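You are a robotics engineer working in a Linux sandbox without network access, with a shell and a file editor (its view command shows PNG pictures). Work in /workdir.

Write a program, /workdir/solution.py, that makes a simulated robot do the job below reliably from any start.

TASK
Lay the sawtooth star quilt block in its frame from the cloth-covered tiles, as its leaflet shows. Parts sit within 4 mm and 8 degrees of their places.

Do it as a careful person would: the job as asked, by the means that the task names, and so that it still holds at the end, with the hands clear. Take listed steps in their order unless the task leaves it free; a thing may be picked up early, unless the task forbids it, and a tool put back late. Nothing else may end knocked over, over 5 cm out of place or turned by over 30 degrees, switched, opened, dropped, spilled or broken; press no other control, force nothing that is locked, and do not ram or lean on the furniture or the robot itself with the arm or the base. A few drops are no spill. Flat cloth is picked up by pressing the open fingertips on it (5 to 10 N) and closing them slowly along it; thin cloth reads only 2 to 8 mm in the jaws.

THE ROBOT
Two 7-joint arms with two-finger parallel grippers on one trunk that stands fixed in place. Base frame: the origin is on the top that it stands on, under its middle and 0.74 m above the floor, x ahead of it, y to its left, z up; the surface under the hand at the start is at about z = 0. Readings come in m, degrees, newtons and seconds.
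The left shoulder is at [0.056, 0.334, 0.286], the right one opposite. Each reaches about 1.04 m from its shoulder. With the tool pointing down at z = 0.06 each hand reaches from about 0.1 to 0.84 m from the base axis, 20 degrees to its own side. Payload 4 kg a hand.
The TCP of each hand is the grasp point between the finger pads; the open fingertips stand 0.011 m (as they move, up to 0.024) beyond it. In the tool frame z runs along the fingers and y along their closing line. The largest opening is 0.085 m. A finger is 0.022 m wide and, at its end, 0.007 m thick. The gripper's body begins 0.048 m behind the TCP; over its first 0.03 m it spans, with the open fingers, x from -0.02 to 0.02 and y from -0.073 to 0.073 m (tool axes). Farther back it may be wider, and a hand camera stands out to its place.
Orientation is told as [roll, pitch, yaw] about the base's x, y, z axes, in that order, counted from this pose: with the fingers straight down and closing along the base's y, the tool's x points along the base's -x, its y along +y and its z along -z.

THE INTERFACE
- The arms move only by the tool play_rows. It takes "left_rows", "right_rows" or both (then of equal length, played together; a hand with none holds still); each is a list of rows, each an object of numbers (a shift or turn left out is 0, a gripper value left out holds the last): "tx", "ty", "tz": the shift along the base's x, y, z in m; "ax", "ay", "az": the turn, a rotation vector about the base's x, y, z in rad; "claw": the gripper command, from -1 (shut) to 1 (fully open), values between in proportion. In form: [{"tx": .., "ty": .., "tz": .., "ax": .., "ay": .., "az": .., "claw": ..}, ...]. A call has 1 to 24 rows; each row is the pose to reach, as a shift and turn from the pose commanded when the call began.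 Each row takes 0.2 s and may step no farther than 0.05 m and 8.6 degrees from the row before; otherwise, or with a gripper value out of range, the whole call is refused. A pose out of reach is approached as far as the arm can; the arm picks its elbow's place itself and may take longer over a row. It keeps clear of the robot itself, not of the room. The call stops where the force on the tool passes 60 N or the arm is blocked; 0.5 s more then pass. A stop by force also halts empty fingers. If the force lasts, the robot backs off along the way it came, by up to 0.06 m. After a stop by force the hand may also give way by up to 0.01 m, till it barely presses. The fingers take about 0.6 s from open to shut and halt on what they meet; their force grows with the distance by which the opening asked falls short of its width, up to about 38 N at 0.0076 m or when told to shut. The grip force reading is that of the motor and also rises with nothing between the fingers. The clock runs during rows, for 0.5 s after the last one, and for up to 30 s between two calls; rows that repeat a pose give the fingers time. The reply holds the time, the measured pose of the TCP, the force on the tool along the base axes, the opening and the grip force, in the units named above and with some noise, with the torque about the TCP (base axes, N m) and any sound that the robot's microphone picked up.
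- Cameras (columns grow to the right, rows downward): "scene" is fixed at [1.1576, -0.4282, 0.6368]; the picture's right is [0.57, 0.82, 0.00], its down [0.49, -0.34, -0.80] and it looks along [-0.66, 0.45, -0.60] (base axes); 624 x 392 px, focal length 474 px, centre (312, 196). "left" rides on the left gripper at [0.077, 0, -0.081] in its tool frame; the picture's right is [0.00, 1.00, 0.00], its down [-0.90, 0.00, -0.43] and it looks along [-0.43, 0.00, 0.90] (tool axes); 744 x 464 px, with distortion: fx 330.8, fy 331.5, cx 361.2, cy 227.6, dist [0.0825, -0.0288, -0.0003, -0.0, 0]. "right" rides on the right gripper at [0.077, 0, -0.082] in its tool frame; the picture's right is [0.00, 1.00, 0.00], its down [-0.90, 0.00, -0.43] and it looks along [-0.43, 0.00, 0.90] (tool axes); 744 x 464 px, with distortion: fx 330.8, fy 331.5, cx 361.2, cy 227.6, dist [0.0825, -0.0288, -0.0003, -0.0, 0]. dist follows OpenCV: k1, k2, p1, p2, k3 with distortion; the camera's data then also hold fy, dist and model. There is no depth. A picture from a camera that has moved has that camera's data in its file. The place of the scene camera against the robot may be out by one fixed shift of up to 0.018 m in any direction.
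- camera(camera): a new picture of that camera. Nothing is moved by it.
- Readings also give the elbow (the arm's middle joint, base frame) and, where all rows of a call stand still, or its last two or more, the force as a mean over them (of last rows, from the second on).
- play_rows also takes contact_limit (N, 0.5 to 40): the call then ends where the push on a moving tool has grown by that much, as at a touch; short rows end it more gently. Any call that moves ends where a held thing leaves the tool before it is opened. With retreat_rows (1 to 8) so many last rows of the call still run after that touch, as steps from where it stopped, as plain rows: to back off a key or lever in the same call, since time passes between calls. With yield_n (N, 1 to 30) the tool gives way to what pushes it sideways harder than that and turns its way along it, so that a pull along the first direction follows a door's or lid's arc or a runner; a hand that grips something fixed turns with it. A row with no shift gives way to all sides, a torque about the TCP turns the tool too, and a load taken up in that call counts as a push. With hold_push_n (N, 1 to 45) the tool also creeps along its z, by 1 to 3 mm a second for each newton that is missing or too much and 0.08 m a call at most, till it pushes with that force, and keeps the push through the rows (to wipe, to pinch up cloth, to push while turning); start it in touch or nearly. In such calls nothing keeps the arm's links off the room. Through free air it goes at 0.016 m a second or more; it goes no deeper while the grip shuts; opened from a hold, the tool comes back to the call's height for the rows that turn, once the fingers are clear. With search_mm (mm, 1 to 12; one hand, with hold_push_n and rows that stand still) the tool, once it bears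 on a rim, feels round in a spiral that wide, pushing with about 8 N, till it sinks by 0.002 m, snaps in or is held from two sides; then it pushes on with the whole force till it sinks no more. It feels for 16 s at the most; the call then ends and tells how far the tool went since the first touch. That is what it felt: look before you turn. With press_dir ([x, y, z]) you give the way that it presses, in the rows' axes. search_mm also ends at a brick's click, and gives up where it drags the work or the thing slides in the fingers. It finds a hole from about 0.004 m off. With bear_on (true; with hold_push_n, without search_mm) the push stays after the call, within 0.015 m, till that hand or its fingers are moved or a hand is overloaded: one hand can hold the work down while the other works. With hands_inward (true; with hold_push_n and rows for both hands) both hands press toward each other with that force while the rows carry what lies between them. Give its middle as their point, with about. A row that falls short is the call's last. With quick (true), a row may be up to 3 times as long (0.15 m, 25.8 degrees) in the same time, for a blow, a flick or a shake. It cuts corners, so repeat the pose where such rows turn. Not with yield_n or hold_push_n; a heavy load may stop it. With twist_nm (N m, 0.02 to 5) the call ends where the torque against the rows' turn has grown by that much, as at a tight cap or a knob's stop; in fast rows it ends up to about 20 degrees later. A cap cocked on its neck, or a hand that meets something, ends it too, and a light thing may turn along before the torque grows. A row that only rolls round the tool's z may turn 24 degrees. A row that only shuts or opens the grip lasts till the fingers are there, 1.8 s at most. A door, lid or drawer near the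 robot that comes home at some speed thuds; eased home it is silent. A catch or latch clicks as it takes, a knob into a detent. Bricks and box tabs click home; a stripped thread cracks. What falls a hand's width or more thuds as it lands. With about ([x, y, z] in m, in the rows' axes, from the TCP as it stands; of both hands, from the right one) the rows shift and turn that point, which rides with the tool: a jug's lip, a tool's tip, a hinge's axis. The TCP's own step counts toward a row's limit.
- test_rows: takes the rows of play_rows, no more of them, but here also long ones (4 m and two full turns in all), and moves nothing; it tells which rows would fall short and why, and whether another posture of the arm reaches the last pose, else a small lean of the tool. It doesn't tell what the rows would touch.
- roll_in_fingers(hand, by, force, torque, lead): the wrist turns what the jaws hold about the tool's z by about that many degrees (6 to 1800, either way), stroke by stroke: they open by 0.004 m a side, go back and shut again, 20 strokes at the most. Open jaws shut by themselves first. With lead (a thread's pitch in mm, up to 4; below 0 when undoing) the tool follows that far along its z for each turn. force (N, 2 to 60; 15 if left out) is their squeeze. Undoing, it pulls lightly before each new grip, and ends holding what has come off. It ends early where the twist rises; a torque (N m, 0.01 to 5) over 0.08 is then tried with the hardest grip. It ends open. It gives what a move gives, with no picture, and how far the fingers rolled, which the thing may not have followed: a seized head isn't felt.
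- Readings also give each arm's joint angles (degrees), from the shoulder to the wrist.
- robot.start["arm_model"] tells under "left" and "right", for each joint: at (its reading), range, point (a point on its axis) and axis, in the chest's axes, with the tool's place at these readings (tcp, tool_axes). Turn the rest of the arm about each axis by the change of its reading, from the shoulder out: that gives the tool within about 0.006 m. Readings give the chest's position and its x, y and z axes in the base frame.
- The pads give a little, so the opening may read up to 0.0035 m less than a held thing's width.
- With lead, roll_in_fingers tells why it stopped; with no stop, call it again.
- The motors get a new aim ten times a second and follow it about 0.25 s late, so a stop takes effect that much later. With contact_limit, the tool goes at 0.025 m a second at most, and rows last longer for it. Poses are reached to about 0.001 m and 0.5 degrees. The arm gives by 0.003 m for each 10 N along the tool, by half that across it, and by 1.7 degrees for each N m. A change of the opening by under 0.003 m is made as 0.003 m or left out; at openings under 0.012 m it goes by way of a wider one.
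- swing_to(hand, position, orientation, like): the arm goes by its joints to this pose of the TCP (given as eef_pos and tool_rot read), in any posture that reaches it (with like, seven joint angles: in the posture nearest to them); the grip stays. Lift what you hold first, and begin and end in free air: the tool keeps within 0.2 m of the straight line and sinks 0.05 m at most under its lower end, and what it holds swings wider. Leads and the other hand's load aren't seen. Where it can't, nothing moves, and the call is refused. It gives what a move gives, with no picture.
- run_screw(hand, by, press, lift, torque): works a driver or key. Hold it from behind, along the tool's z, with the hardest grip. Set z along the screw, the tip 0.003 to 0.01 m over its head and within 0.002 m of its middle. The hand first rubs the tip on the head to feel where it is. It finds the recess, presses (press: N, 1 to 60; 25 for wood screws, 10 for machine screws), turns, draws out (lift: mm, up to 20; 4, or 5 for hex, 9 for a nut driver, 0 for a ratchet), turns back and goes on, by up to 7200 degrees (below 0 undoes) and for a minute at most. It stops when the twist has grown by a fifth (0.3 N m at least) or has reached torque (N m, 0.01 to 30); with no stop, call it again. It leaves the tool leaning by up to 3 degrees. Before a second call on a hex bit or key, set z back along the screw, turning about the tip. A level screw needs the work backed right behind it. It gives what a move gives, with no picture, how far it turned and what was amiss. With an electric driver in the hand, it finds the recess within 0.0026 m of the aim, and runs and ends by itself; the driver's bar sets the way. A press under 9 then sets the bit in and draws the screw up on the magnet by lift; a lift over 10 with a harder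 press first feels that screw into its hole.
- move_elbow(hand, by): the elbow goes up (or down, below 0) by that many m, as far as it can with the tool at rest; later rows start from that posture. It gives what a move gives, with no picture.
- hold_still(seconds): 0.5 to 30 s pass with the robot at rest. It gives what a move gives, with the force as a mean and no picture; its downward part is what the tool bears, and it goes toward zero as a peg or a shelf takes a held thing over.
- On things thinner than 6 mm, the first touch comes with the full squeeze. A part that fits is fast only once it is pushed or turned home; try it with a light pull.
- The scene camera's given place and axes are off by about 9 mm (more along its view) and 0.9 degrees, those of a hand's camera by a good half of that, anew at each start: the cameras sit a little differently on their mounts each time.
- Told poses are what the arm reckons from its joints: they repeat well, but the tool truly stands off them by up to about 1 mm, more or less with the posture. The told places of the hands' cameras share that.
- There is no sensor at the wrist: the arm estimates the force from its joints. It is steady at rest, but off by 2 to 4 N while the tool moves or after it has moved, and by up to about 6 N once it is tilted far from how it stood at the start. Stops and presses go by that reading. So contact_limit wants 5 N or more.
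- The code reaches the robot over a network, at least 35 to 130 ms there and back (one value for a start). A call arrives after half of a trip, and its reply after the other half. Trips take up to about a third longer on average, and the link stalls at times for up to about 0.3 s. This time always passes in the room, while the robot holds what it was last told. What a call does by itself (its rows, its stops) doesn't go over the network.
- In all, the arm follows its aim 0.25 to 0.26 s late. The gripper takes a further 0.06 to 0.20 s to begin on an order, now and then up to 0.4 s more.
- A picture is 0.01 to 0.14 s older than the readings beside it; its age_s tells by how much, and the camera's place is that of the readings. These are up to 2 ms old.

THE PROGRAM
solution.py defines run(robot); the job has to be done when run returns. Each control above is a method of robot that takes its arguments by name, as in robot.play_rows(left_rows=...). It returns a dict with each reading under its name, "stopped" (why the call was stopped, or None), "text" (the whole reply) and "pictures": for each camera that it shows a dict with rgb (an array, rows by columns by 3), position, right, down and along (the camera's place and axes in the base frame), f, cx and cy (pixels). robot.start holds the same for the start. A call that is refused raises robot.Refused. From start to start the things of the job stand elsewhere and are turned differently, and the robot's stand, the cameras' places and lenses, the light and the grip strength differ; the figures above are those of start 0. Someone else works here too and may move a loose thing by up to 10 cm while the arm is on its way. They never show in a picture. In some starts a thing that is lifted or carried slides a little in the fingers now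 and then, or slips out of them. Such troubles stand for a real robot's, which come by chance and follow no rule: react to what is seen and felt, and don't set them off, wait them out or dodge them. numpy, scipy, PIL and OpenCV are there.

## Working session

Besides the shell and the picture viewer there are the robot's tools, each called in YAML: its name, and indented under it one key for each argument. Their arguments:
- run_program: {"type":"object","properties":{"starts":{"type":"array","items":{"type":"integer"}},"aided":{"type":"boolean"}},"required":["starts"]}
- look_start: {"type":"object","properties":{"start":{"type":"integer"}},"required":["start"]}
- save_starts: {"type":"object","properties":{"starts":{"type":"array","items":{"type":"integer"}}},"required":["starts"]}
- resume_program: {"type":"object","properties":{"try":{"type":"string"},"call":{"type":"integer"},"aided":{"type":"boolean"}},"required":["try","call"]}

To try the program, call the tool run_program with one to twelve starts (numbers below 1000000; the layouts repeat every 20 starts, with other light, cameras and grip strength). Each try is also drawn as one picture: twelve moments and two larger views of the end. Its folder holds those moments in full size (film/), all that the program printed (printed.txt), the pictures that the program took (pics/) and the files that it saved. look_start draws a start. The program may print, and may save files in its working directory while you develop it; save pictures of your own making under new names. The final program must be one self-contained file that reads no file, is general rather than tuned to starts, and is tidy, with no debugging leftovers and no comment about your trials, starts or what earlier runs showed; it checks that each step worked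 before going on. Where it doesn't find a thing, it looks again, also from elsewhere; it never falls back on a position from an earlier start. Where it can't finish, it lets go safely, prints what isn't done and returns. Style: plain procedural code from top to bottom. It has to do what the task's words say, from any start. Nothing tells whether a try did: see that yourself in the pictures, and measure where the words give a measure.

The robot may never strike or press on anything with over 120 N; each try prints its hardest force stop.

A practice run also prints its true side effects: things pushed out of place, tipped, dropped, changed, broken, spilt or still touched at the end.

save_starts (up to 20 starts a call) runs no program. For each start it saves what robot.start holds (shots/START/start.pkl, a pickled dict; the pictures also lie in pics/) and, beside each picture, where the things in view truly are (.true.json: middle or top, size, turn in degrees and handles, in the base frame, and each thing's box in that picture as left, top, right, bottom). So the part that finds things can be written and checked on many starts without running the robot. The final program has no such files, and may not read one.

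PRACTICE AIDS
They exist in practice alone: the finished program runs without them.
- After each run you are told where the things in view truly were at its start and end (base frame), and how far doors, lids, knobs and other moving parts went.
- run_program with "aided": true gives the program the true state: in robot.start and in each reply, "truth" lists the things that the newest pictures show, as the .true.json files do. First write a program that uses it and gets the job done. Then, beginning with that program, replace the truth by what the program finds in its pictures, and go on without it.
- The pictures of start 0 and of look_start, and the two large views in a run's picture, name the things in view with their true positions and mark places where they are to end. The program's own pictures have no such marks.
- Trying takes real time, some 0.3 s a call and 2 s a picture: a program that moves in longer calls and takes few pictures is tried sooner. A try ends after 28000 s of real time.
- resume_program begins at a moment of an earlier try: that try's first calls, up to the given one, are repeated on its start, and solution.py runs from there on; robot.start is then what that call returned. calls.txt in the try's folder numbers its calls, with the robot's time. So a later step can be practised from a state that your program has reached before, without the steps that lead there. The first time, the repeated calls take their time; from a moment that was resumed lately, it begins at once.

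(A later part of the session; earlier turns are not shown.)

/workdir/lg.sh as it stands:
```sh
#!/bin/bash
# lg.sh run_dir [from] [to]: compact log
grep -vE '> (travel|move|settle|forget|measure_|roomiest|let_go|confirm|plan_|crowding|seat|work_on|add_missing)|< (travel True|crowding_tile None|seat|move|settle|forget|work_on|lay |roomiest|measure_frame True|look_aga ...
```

run_program:
  starts: [209,213,214,215,216,217,218,219,220,222,232,238]
  aided: false

```text
start 209: the program ran to its end; ended at 422 s after 295 calls; force stops 0; side effects: none; picture: runs/012_start209/film.png
truly, at the start (base frame, m): block frame middle [0.54, 0.035, 0.016], turned 0.0 degrees; large square tile middle [0.714, 0.126, 0.021], turned -60.0 degrees; small square tile middle [0.193, 0.149, 0.021], turned 86.0 degrees; large triangle tile middle [0.762, -0.005, 0.021], turned -69.0 degrees; small triangle tile middle [0.105, 0.027, 0.021], turned 109.0 degrees; small triangle tile middle [0.128, -0.06, 0.021], turned 66.0 degrees; small square tile middle [0.281, 0.171, 0.021], turned 86.0 degrees; large triangle tile middle [0.871, -0.157, 0.013], turned -166.0 degrees; small triangle tile middle [0.193, 0.085, 0.021], turned -60.0 degrees; small triangle tile middle [0.425, -0.116, 0.019], turned -63.0 degrees; small square tile middle [0.323, 0.11, 0.021], turned 6.0 degrees; large triangle tile middle [0.899, 0.029, 0.021], turned -28.0 degrees; small triangle tile middle [0.329, 0.042, 0.021], turned 14.0 degrees; small triangle tile middle [0.505, -0.099, 0.021], turned -144.0 degrees; small square tile middle [0.394, 0.154, 0.021], turned -47.0 degrees; large triangle tile middle [0.837, 0.136, 0.021], turned -137.0 degrees
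truly, at the end (base frame, m): block frame middle [0.54, 0.035, 0.016], turned 0.0 degrees; large square tile middle [0.541, 0.035, 0.028], turned 0.0 degrees; small square tile middle [0.598, 0.093, 0.028], turned 0.0 degrees; large triangle tile middle [0.541, -0.022, 0.028], turned 0.0 degrees; small triangle tile middle [0.56, 0.093, 0.028], turned 90.0 degrees; small triangle tile middle [0.483, 0.016, 0.028], turned 90.0 degrees; small square tile middle [0.598, -0.022, 0.028], turned 90.0 degrees; large triangle tile middle [0.482, 0.035, 0.028], turned -90.0 degrees; small triangle tile middle [0.599, 0.056, 0.028], turned -89.0 degrees; small triangle tile middle [0.521, -0.022, 0.028], turned -90.0 degrees; small square tile middle [0.483, -0.023, 0.028], turned 0.0 degrees; large triangle tile middle [0.598, 0.034, 0.028], turned 90.0 degrees; small triangle tile middle [0.521, 0.093, 0.028], turned 0.0 degrees; small triangle tile middle [0.482, 0.055, 0.028], turned -180.0 degrees; small square tile middle [0.483, 0.093, 0.028], turned -90.0 degrees; large triangle tile middle [0.54, 0.093, 0.028], turned -180.0 degrees

start 213: the program ran to its end; ended at 464 s after 309 calls; force stops 0; side effects: none; picture: runs/012_start213/film.png
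truly, at the start (base frame, m): block frame middle [0.54, 0.035, 0.016], turned 0.0 degrees; large square tile middle [0.711, 0.142, 0.021], turned -171.0 degrees; small square tile middle [0.205, 0.106, 0.021], turned -118.0 degrees; large triangle tile middle [0.715, -0.012, 0.021], turned -6.0 degrees; small triangle tile middle [0.186, -0.001, 0.021], turned 139.0 degrees; small triangle tile middle [0.145, -0.095, 0.021], turned 125.0 degrees; small square tile middle [0.3, 0.166, 0.021], turned 172.0 degrees; large triangle tile middle [0.917, -0.055, 0.021], turned -116.0 degrees; small triangle tile middle [0.129, 0.147, 0.021], turned 111.0 degrees; small triangle tile middle [0.313, -0.121, 0.017], turned 1.0 degrees; small square tile middle [0.323, 0.11, 0.021], turned 6.0 degrees; large triangle tile middle [0.911, 0.028, 0.021], turned 0.0 degrees; small triangle tile middle [0.329, 0.042, 0.021], turned 14.0 degrees; small triangle tile middle [0.373, -0.157, 0.013], turned -86.0 degrees; small square tile middle [0.369, 0.169, 0.021], turned 84.0 degrees; large triangle tile middle [0.865, 0.175, 0.021], turned 47.0 degrees
truly, at the end (base frame, m): block frame middle [0.54, 0.036, 0.016], turned 0.0 degrees; large square tile middle [0.54, 0.036, 0.028], turned -90.0 degrees; small square tile middle [0.598, 0.093, 0.028], turned 90.0 degrees; large triangle tile middle [0.541, -0.022, 0.028], turned 0.0 degrees; small triangle tile middle [0.483, 0.056, 0.028], turned 179.0 degrees; small triangle tile middle [0.56, -0.021, 0.028], turned 179.0 degrees; small square tile middle [0.598, -0.021, 0.028], turned 180.0 degrees; large triangle tile middle [0.54, 0.094, 0.028], turned -180.0 degrees; small triangle tile middle [0.598, 0.056, 0.028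], turned -90.0 degrees; small triangle tile middle [0.56, 0.094, 0.028], turned 89.0 degrees; small square tile middle [0.482, -0.022, 0.028], turned 0.0 degrees; large triangle tile middle [0.598, 0.036, 0.028], turned 90.0 degrees; small triangle tile middle [0.598, 0.016, 0.028], turned 0.0 degrees; small triangle tile middle [0.52, -0.022, 0.028], turned -90.0 degrees; small square tile middle [0.483, 0.093, 0.028], turned 90.0 degrees; large triangle tile middle [0.483, 0.036, 0.028], turned -90.0 degrees

start 214: the program ran to its end; ended at 427 s after 296 calls; force stops 0; side effects: none; picture: runs/012_start214/film.png
truly, at the start (base frame, m): block frame middle [0.501, 0.076, 0.016], turned -79.0 degrees; large square tile middle [0.681, 0.086, 0.021], turned 10.0 degrees; small square tile middle [0.07, 0.159, 0.021], turned -69.0 degrees; large triangle tile middle [0.665, -0.012, 0.021], turned -6.0 degrees; small triangle tile middle [0.075, 0.043, 0.021], turned 173.0 degrees; small triangle tile middle [0.233, -0.254, 0.013], turned -148.0 degrees; small square tile middle [0.14, 0.137, 0.021], turned -93.0 degrees; large triangle tile middle [0.825, -0.125, 0.016], turned 116.0 degrees; small triangle tile middle [0.196, 0.199, 0.013], turned 103.0 degrees; small triangle tile middle [0.362, -0.186, 0.013], turned -146.0 degrees; small square tile middle [0.338, 0.173, 0.021], turned -96.0 degrees; large triangle tile middle [0.877, 0.11, 0.021], turned -52.0 degrees; small triangle tile middle [0.279, 0.042, 0.021], turned 14.0 degrees; small triangle tile middle [0.123, -0.033, 0.021], turned 21.0 degrees; small square tile middle [0.268, 0.112, 0.021], turned 14.0 degrees; large triangle tile middle [0.795, 0.087, 0.021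], turned 68.0 degrees
truly, at the end (base frame, m): block frame middle [0.501, 0.076, 0.016], turned -79.0 degrees; large square tile middle [0.502, 0.076, 0.028], turned 101.0 degrees; small square tile middle [0.547, 0.144, 0.028], turned -169.0 degrees; large triangle tile middle [0.512, 0.019, 0.028], turned 11.0 degrees; small triangle tile middle [0.441, 0.085, 0.028], turned -169.0 degrees; small triangle tile middle [0.492, 0.016, 0.028], turned -79.0 degrees; small square tile middle [0.569, 0.031, 0.028], turned -79.0 degrees; large triangle tile middle [0.558, 0.088, 0.028], turned 101.0 degrees; small triangle tile middle [0.509, 0.138, 0.028], turned 100.0 degrees; small triangle tile middle [0.449, 0.045, 0.028], turned 101.0 degrees; small square tile middle [0.433, 0.122, 0.028], turned -79.0 degrees; large triangle tile middle [0.444, 0.066, 0.028], turned -79.0 degrees; small triangle tile middle [0.562, 0.069, 0.028], turned 11.0 degrees; small triangle tile middle [0.554, 0.107, 0.028], turned -80.0 degrees; small square tile middle [0.455, 0.009, 0.028], turned 11.0 degrees; large triangle tile middle [0.49, 0.133, 0.028], turned -169.0 degrees

start 215: the program ran to its end; ended at 444 s after 316 calls; force stops 0; side effects: none; picture: runs/012_start215/film.png
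truly, at the start (base frame, m): block frame middle [0.554, 0.037, 0.016], turned 1.0 degrees; large square tile middle [0.751, 0.128, 0.021], turned -173.0 degrees; small square tile middle [0.171, 0.07, 0.021], turned 84.0 degrees; large triangle tile middle [0.73, -0.007, 0.021], turned -5.0 degrees; small triangle tile middle [0.142, 0.002, 0.021], turned -113.0 degrees; small triangle tile middle [0.144, -0.113, 0.021], turned -75.0 degrees; small square tile middle [0.137, 0.149, 0.021], turned -53.0 degrees; large triangle tile middle [0.908, -0.042, 0.021], turned -33.0 degrees; small triangle tile middle [0.224, 0.192, 0.018], turned 118.0 degrees; small triangle tile middle [0.305, -0.049, 0.021], turned -55.0 degrees; small square tile middle [0.336, 0.108, 0.021], turned 7.0 degrees; large triangle tile middle [0.852, 0.123, 0.021], turned 118.0 degrees; small triangle tile middle [0.343, 0.04, 0.021], turned 15.0 degrees; small triangle tile middle [0.629, -0.096, 0.021], turned -38.0 degrees; small square tile middle [0.404, 0.124, 0.021], turned -42.0 degrees; large triangle tile middle [0.948, 0.059, 0.021], turned -135.0 degrees
truly, at the end (base frame, m): block frame middle [0.554, 0.037, 0.016], turned 1.0 degrees; large square tile middle [0.555, 0.037, 0.028], turned -89.0 degrees; small square tile middle [0.613, -0.02, 0.028], turned -179.0 degrees; large triangle tile middle [0.612, 0.038, 0.028], turned 91.0 degrees; small triangle tile middle [0.575, -0.021, 0.028], turned -179.0 degrees; small triangle tile middle [0.497, 0.056, 0.028], turned -179.0 degrees; small square tile middle [0.611, 0.096, 0.028], turned -179.0 degrees; large triangle tile middle [0.555, -0.021, 0.028], turned 1.0 degrees; small triangle tile middle [0.573,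 0.095, 0.028], turned 91.0 degrees; small triangle tile middle [0.497, 0.016, 0.028], turned 91.0 degrees; small square tile middle [0.498, -0.022, 0.028], turned 1.0 degrees; large triangle tile middle [0.554, 0.094, 0.028], turned -179.0 degrees; small triangle tile middle [0.613, 0.018, 0.028], turned 1.0 degrees; small triangle tile middle [0.536, -0.021, 0.028], turned -89.0 degrees; small square tile middle [0.496, 0.094, 0.028], turned -89.0 degrees; large triangle tile middle [0.497, 0.036, 0.028], turned -89.0 degrees

start 216: the program ran to its end; ended at 436 s after 309 calls; force stops 0; side effects: none; picture: runs/012_start216/film.png
truly, at the start (base frame, m): block frame middle [0.54, 0.082, 0.016], turned 90.0 degrees; large square tile middle [0.702, 0.103, 0.021], turned 149.0 degrees; small square tile middle [0.252, 0.039, 0.021], turned -168.0 degrees; large triangle tile middle [0.744, -0.021, 0.021], turned 99.0 degrees; small triangle tile middle [0.18, 0.051, 0.021], turned -163.0 degrees; small triangle tile middle [0.176, -0.118, 0.018], turned -77.0 degrees; small square tile middle [0.251, 0.142, 0.021], turned -178.0 degrees; large triangle tile middle [0.897, -0.111, 0.02], turned -53.0 degrees; small triangle tile middle [0.118, 0.143, 0.021], turned 152.0 degrees; small triangle tile middle [0.444, -0.054, 0.021], turned -129.0 degrees; small square tile middle [0.323, 0.11, 0.021], turned 6.0 degrees; large triangle tile middle [0.941, 0.066, 0.021], turned -50.0 degrees; small triangle tile middle [0.404, 0.104, 0.021], turned 69.0 degrees; small triangle tile middle [0.261, -0.146, 0.013], turned -73.0 degrees; small square tile middle [0.372, 0.167, 0.021], turned 21.0 degrees; large triangle tile middle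 [0.83, 0.157, 0.021], turned 77.0 degrees
truly, at the end (base frame, m): block frame middle [0.54, 0.082, 0.016], turned 90.0 degrees; large square tile middle [0.541, 0.082, 0.028], turned 89.0 degrees; small square tile middle [0.597, 0.024, 0.028], turned -91.0 degrees; large triangle tile middle [0.598, 0.082, 0.028], turned 90.0 degrees; small triangle tile middle [0.56, 0.024, 0.028], turned 179.0 degrees; small triangle tile middle [0.56, 0.14, 0.028], turned 89.0 degrees; small square tile middle [0.598, 0.139, 0.028], turned 89.0 degrees; large triangle tile middle [0.482, 0.083, 0.028], turned -91.0 degrees; small triangle tile middle [0.598, 0.102, 0.028], turned -91.0 degrees; small triangle tile middle [0.52, 0.024, 0.028], turned -91.0 degrees; small square tile middle [0.482, 0.025, 0.028], turned 0.0 degrees; large triangle tile middle [0.541, 0.14, 0.028], turned 179.0 degrees; small triangle tile middle [0.482, 0.063, 0.028], turned 90.0 degrees; small triangle tile middle [0.52, 0.141, 0.028], turned 0.0 degrees; small square tile middle [0.483, 0.14, 0.028], turned 0.0 degrees; large triangle tile middle [0.54, 0.024, 0.028], turned 0.0 degrees

start 217: the program ran to its end; ended at 520 s after 350 calls; force stops 0; side effects: none; picture: runs/012_start217/film.png
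truly, at the start (base frame, m): block frame middle [0.54, 0.035, 0.016], turned 0.0 degrees; large square tile middle [0.694, 0.052, 0.021], turned -107.0 degrees; small square tile middle [0.102, 0.142, 0.019], turned 145.0 degrees; large triangle tile middle [0.935, 0.004, 0.021], turned 136.0 degrees; small triangle tile middle [0.193, 0.041, 0.021], turned 0.0 degrees; small triangle tile middle [0.153, -0.042, 0.021], turned -115.0 degrees; small square tile middle [0.229, 0.131, 0.021], turned -135.0 degrees; large triangle tile middle [0.907, -0.109, 0.021], turned -63.0 degrees; small triangle tile middle [0.261, 0.041, 0.021], turned 7.0 degrees; small triangle tile middle [0.385, -0.187, 0.013], turned -108.0 degrees; small square tile middle [0.519, 0.164, 0.021], turned 6.0 degrees; large triangle tile middle [0.816, 0.19, 0.018], turned 151.0 degrees; small triangle tile middle [0.329, 0.042, 0.021], turned 14.0 degrees; small triangle tile middle [0.176, -0.127, 0.013], turned -97.0 degrees; small square tile middle [0.359, 0.18, 0.02], turned -10.0 degrees; large triangle tile middle [0.83, -0.011, 0.021], turned 82.0 degrees
truly, at the end (base frame, m): block frame middle [0.54, 0.035, 0.016], turned 0.0 degrees; large square tile middle [0.541, 0.036, 0.028], turned -180.0 degrees; small square tile middle [0.598, 0.093, 0.028], turned 0.0 degrees; large triangle tile middle [0.482, 0.035, 0.028], turned -90.0 degrees; small triangle tile middle [0.56, -0.023, 0.028], turned -180.0 degrees; small triangle tile middle [0.56, 0.093, 0.028], turned 91.0 degrees; small square tile middle [0.482, -0.022, 0.028], turned -180.0 degrees; large triangle tile middle [0.598, 0.035, 0.028], turned 90.0 degrees; small triangle tile middle [0.52, 0.093, 0.028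], turned 0.0 degrees; small triangle tile middle [0.521, -0.023, 0.028], turned -90.0 degrees; small square tile middle [0.482, 0.093, 0.028], turned 0.0 degrees; large triangle tile middle [0.541, -0.023, 0.028], turned 0.0 degrees; small triangle tile middle [0.598, 0.015, 0.028], turned 0.0 degrees; small triangle tile middle [0.482, 0.054, 0.028], turned -180.0 degrees; small square tile middle [0.598, -0.022, 0.028], turned -180.0 degrees; large triangle tile middle [0.54, 0.093, 0.028], turned 180.0 degrees
Setback: the tile slipped out of the fingers

start 218: the program ran to its end; ended at 765 s after 510 calls; force stops 0; side effects: none; picture: runs/012_start218/film.png
truly, at the start (base frame, m): block frame middle [0.533, 0.032, 0.016], turned -1.0 degrees; large square tile middle [0.721, 0.106, 0.021], turned 120.0 degrees; small square tile middle [0.12, 0.156, 0.021], turned -28.0 degrees; large triangle tile middle [0.796, -0.019, 0.021], turned -136.0 degrees; small triangle tile middle [0.223, 0.17, 0.021], turned -100.0 degrees; small triangle tile middle [0.115, -0.047, 0.021], turned -99.0 degrees; small square tile middle [0.171, -0.019, 0.021], turned -171.0 degrees; large triangle tile middle [0.862, -0.115, 0.021], turned -96.0 degrees; small triangle tile middle [0.254, 0.045, 0.021], turned 6.0 degrees; small triangle tile middle [0.283, -0.074, 0.021], turned 132.0 degrees; small square tile middle [0.325, 0.149, 0.021], turned 117.0 degrees; large triangle tile middle [0.854, 0.178, 0.018], turned 68.0 degrees; small triangle tile middle [0.434, 0.194, 0.019], turned -169.0 degrees; small triangle tile middle [0.41, -0.179, 0.013], turned 55.0 degrees; small square tile middle [0.387, 0.11, 0.021], turned 14.0 degrees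; large triangle tile middle [0.887, 0.049, 0.021], turned 93.0 degrees
truly, at the end (base frame, m): block frame middle [0.533, 0.032, 0.016], turned -1.0 degrees; large square tile middle [0.533, 0.032, 0.028], turned 179.0 degrees; small square tile middle [0.592, 0.088, 0.028], turned 179.0 degrees; large triangle tile middle [0.535, 0.09, 0.028], turned 179.0 degrees; small triangle tile middle [0.591, 0.051, 0.028], turned -91.0 degrees; small triangle tile middle [0.555, 0.09, 0.028], turned 88.0 degrees; small square tile middle [0.474, -0.024, 0.028], turned 179.0 degrees; large triangle tile middle [0.475, 0.033, 0.028], turned -92.0 degrees; small triangle tile middle [0.591, 0.01, 0.028], turned -2.0 degrees; small triangle tile middle [0.475, 0.054, 0.028], turned 178.0 degrees; small square tile middle [0.589, -0.027, 0.028], turned 89.0 degrees; large triangle tile middle [0.532, -0.026, 0.028], turned -1.0 degrees; small triangle tile middle [0.552, -0.026, 0.028], turned 179.0 degrees; small triangle tile middle [0.475, 0.013, 0.028], turned 89.0 degrees; small square tile middle [0.477, 0.091, 0.028], turned -2.0 degrees; large triangle tile middle [0.59, 0.031, 0.028], turned 89.0 degrees
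Setback: the tile slipped out of the fingers
Setback: the tile slipped out of the fingers
Setback: no cream tile can be taken
Setback: a cream tile is nowhere to be seen

start 219: the program ran to its end; ended at 452 s after 309 calls; force stops 0; side effects: none; picture: runs/012_start219/film.png
truly, at the start (base frame, m): block frame middle [0.547, 0.088, 0.016], turned -83.0 degrees; large square tile middle [0.715, 0.09, 0.021], turned 6.0 degrees; small square tile middle [0.133, 0.134, 0.021], turned 131.0 degrees; large triangle tile middle [0.715, -0.012, 0.021], turned -6.0 degrees; small triangle tile middle [0.094, 0.042, 0.017], turned 175.0 degrees; small triangle tile middle [0.384, -0.166, 0.013], turned -126.0 degrees; small square tile middle [0.213, 0.144, 0.021], turned 167.0 degrees; large triangle tile middle [0.843, -0.094, 0.021], turned -110.0 degrees; small triangle tile middle [0.119, -0.024, 0.021], turned -71.0 degrees; small triangle tile middle [0.208, -0.04, 0.021], turned -22.0 degrees; small square tile middle [0.323, 0.11, 0.021], turned 6.0 degrees; large triangle tile middle [0.943, 0.028, 0.021], turned -33.0 degrees; small triangle tile middle [0.329, 0.042, 0.021], turned 14.0 degrees; small triangle tile middle [0.591, -0.093, 0.021], turned -36.0 degrees; small square tile middle [0.392, 0.132, 0.021], turned 159.0 degrees; large triangle tile middle [0.842, 0.15, 0.021], turned 162.0 degrees
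truly, at the end (base frame, m): block frame middle [0.548, 0.088, 0.016], turned -83.0 degrees; large square tile middle [0.548, 0.089, 0.028], turned 97.0 degrees; small square tile middle [0.598, 0.153, 0.028], turned 7.0 degrees; large triangle tile middle [0.555, 0.031, 0.028], turned 7.0 degrees; small triangle tile middle [0.608, 0.075, 0.028], turned 7.0 degrees; small triangle tile middle [0.487, 0.101, 0.028], turned -173.0 degrees; small square tile middle [0.612, 0.038, 0.028], turned 97.0 degrees; large triangle tile middle [0.541, 0.146, 0.028], turned -173.0 degrees; small triangle tile middle [0.603, 0.116, 0.028], turned -84.0 degrees; small triangle tile middle [0.56, 0.148, 0.028], turned 97.0 degrees; small square tile middle [0.497, 0.024, 0.028], turned 7.0 degrees; large triangle tile middle [0.49, 0.082, 0.028], turned -83.0 degrees; small triangle tile middle [0.492, 0.062, 0.028], turned 97.0 degrees; small triangle tile middle [0.535, 0.029, 0.028], turned -83.0 degrees; small square tile middle [0.483, 0.139, 0.028], turned -173.0 degrees; large triangle tile middle [0.605, 0.096, 0.028], turned 97.0 degrees

start 220: the program ran to its end; ended at 508 s after 367 calls; force stops 0; side effects: none; picture: runs/012_start220/film.png
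truly, at the start (base frame, m): block frame middle [0.54, 0.035, 0.016], turned 0.0 degrees; large square tile middle [0.715, 0.09, 0.021], turned 6.0 degrees; small square tile middle [0.265, 0.119, 0.021], turned 36.0 degrees; large triangle tile middle [0.715, -0.012, 0.021], turned -6.0 degrees; small triangle tile middle [0.081, 0.178, 0.017], turned 177.0 degrees; small triangle tile middle [0.226, -0.135, 0.013], turned 27.0 degrees; small square tile middle [0.179, 0.187, 0.018], turned -22.0 degrees; large triangle tile middle [0.861, -0.043, 0.021], turned -126.0 degrees; small triangle tile middle [0.261, 0.042, 0.021], turned 7.0 degrees; small triangle tile middle [0.472, -0.093, 0.021], turned -12.0 degrees; small square tile middle [0.326, 0.131, 0.021], turned -11.0 degrees; large triangle tile middle [0.882, 0.059, 0.021], turned 161.0 degrees; small triangle tile middle [0.329, 0.042, 0.021], turned 14.0 degrees; small triangle tile middle [0.379, -0.112, 0.019], turned 146.0 degrees; small square tile middle [0.409, 0.136, 0.021], turned 148.0 degrees; large triangle tile middle [0.85, 0.126, 0.021], turned -3.0 degrees
truly, at the end (base frame, m): block frame middle [0.54, 0.035, 0.016], turned 0.0 degrees; large square tile middle [0.541, 0.035, 0.028], turned 90.0 degrees; small square tile middle [0.482, -0.023, 0.028], turned 0.0 degrees; large triangle tile middle [0.54, -0.022, 0.028], turned 0.0 degrees; small triangle tile middle [0.599, 0.055, 0.028], turned -89.0 degrees; small triangle tile middle [0.56, 0.094, 0.028], turned 90.0 degrees; small square tile middle [0.598, 0.093, 0.028], turned -90.0 degrees; large triangle tile middle [0.541, 0.093, 0.028], turned -180.0 degrees; small triangle tile middle [0.482, 0.016, 0.028],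 turned 90.0 degrees; small triangle tile middle [0.522, 0.093, 0.028], turned 0.0 degrees; small square tile middle [0.598, -0.022, 0.028], turned 0.0 degrees; large triangle tile middle [0.483, 0.035, 0.028], turned -90.0 degrees; small triangle tile middle [0.598, 0.016, 0.028], turned 0.0 degrees; small triangle tile middle [0.482, 0.056, 0.028], turned 180.0 degrees; small square tile middle [0.483, 0.093, 0.028], turned 180.0 degrees; large triangle tile middle [0.598, 0.036, 0.028], turned 90.0 degrees

start 222: the program ran to its end; ended at 579 s after 416 calls; force stops 0; side effects: none; picture: runs/012_start222/film.png
truly, at the start (base frame, m): block frame middle [0.551, 0.075, 0.016], turned 101.0 degrees; large square tile middle [0.715, 0.09, 0.021], turned 6.0 degrees; small square tile middle [0.103, 0.007, 0.019], turned -80.0 degrees; large triangle tile middle [0.811, 0.053, 0.021], turned 28.0 degrees; small triangle tile middle [0.084, 0.167, 0.0], turned 71.0 degrees; small triangle tile middle [0.165, -0.073, 0.021], turned -61.0 degrees; small square tile middle [0.308, 0.169, 0.021], turned 14.0 degrees; large triangle tile middle [0.864, -0.06, 0.021], turned 78.0 degrees; small triangle tile middle [0.245, 0.099, 0.021], turned -122.0 degrees; small triangle tile middle [0.288, -0.271, 0.013], turned -132.0 degrees; small square tile middle [0.323, 0.11, 0.021], turned 6.0 degrees; large triangle tile middle [0.794, 0.142, 0.021], turned -98.0 degrees; small triangle tile middle [0.329, 0.042, 0.021], turned 14.0 degrees; small triangle tile middle [0.312, -0.131, 0.012], turned -144.0 degrees; small square tile middle [0.392, 0.11, 0.021], turned 15.0 degrees; large triangle tile middle [0.879, 0.143, 0.021], turned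 60.0 degrees
truly, at the end (base frame, m): block frame middle [0.551, 0.075, 0.016], turned 101.0 degrees; large square tile middle [0.551, 0.076, 0.028], turned 101.0 degrees; small square tile middle [0.597, 0.143, 0.028], turned -169.0 degrees; large triangle tile middle [0.562, 0.019, 0.028], turned 11.0 degrees; small triangle tile middle [0.581, 0.022, 0.028], turned -169.0 degrees; small triangle tile middle [0.56, 0.136, 0.028], turned 101.0 degrees; small square tile middle [0.619, 0.029, 0.028], turned 11.0 degrees; large triangle tile middle [0.608, 0.087, 0.028], turned 101.0 degrees; small triangle tile middle [0.491, 0.085, 0.028], turned -169.0 degrees; small triangle tile middle [0.604, 0.105, 0.028], turned -79.0 degrees; small square tile middle [0.506, 0.008, 0.028], turned 11.0 degrees; large triangle tile middle [0.541, 0.133, 0.028], turned -169.0 degrees; small triangle tile middle [0.612, 0.067, 0.028], turned 11.0 degrees; small triangle tile middle [0.544, 0.016, 0.028], turned -79.0 degrees; small square tile middle [0.484, 0.121, 0.028], turned 11.0 degrees; large triangle tile middle [0.495, 0.065, 0.028], turned -79.0 degrees
Setback: the tile slipped out of the fingers
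Setback: the tile slipped out of the fingers

start 232: the program ran to its end; ended at 466 s after 330 calls; force stops 0; side effects: none; picture: runs/012_start232/film.png
truly, at the start (base frame, m): block frame middle [0.551, 0.034, 0.016], turned 0.0 degrees; large square tile middle [0.744, 0.127, 0.021], turned -68.0 degrees; small square tile middle [0.14, 0.158, 0.021], turned 127.0 degrees; large triangle tile middle [0.742, -0.01, 0.021], turned -77.0 degrees; small triangle tile middle [0.306, 0.021, 0.021], turned 63.0 degrees; small triangle tile middle [0.371, -0.056, 0.021], turned 171.0 degrees; small square tile middle [0.293, 0.102, 0.021], turned -4.0 degrees; large triangle tile middle [0.807, -0.142, 0.015], turned 114.0 degrees; small triangle tile middle [0.12, 0.078, 0.022], turned -49.0 degrees; small triangle tile middle [0.123, -0.021, 0.021], turned 70.0 degrees; small square tile middle [0.501, 0.17, 0.021], turned -87.0 degrees; large triangle tile middle [0.826, -0.002, 0.021], turned -162.0 degrees; small triangle tile middle [0.348, 0.096, 0.021], turned 106.0 degrees; small triangle tile middle [0.292, -0.136, 0.0], turned 175.0 degrees; small square tile middle [0.336, 0.167, 0.021], turned 176.0 degrees; large triangle tile middle [0.854, 0.187, 0.019], turned 92.0 degrees
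truly, at the end (base frame, m): block frame middle [0.552, 0.035, 0.016], turned 0.0 degrees; large square tile middle [0.552, 0.035, 0.028], turned 0.0 degrees; small square tile middle [0.609, 0.093, 0.028], turned 0.0 degrees; large triangle tile middle [0.552, -0.023, 0.028], turned 0.0 degrees; small triangle tile middle [0.532, 0.093, 0.028], turned 0.0 degrees; small triangle tile middle [0.572, -0.023, 0.028], turned -180.0 degrees; small square tile middle [0.494, -0.023, 0.028], turned 0.0 degrees; large triangle tile middle [0.609, 0.035, 0.028], turned 90.0 degrees; small triangle tile middle [0.61, 0.055, 0.028], turned -90.0 degrees; small triangle tile middle [0.571, 0.093, 0.028], turned 90.0 degrees; small square tile middle [0.494, 0.093, 0.028], turned -90.0 degrees; large triangle tile middle [0.494, 0.035, 0.028], turned -90.0 degrees; small triangle tile middle [0.494, 0.015, 0.028], turned 90.0 degrees; small triangle tile middle [0.532, -0.023, 0.028], turned -90.0 degrees; small square tile middle [0.61, -0.023, 0.028], turned -180.0 degrees; large triangle tile middle [0.551, 0.093, 0.028], turned -180.0 degrees

start 238: the program ran to its end; ended at 2079 s after 1148 calls; force stops 0; side effects: none; picture: runs/012_start238/film.png
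truly, at the start (base frame, m): block frame middle [0.533, 0.032, 0.016], turned -1.0 degrees; large square tile middle [0.721, 0.105, 0.021], turned 120.0 degrees; small square tile middle [0.12, 0.156, 0.021], turned -28.0 degrees; large triangle tile middle [0.796, -0.02, 0.021], turned -136.0 degrees; small triangle tile middle [0.223, 0.169, 0.021], turned -100.0 degrees; small triangle tile middle [0.115, -0.047, 0.021], turned -99.0 degrees; small square tile middle [0.171, -0.019, 0.021], turned -171.0 degrees; large triangle tile middle [0.862, -0.115, 0.021], turned -96.0 degrees; small triangle tile middle [0.254, 0.045, 0.021], turned 6.0 degrees; small triangle tile middle [0.283, -0.074, 0.021], turned 132.0 degrees; small square tile middle [0.325, 0.149, 0.021], turned 117.0 degrees; large triangle tile middle [0.854, 0.178, 0.018], turned 68.0 degrees; small triangle tile middle [0.434, 0.194, 0.019], turned -169.0 degrees; small triangle tile middle [0.41, -0.18, 0.013], turned 55.0 degrees; small square tile middle [0.387, 0.11, 0.021], turned 14.0 degrees; large triangle tile middle [0.887, 0.048, 0.021], turned 93.0 degrees
truly, at the end (base frame, m): block frame middle [0.533, 0.032, 0.016], turned -1.0 degrees; large square tile middle [0.721, 0.105, 0.021], turned 120.0 degrees; small square tile middle [0.592, 0.088, 0.028], turned 178.0 degrees; large triangle tile middle [0.535, 0.09, 0.028], turned 179.0 degrees; small triangle tile middle [0.223, 0.169, 0.021], turned -100.0 degrees; small triangle tile middle [0.115, -0.047, 0.021], turned -99.0 degrees; small square tile middle [0.474, -0.025, 0.028], turned 178.0 degrees; small triangle tile middle [0.254, 0.045, 0.021], turned 6.0 degrees; small triangle tile middle [0.283, -0.074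, 0.021], turned 132.0 degrees; small square tile middle [0.589, -0.027, 0.028], turned 89.0 degrees; large triangle tile middle [0.53, -0.152, 0.014], turned -17.0 degrees; small triangle tile middle [0.434, 0.194, 0.019], turned -169.0 degrees; small triangle tile middle [0.41, -0.18, 0.013], turned 55.0 degrees; small square tile middle [0.477, 0.091, 0.028], turned -2.0 degrees; large triangle tile middle [0.887, 0.048, 0.021], turned 93.0 degrees; small triangle tile middle [0.407, 0.051, 0.021], turned -87.0 degrees
Setback: the tile slipped out of the fingers
Setback: the fingers met something on the way to the tile
Not done. Tiles not in place: cream, cream, cream, red, red, red, red, red, red, red, red, yellow.
```

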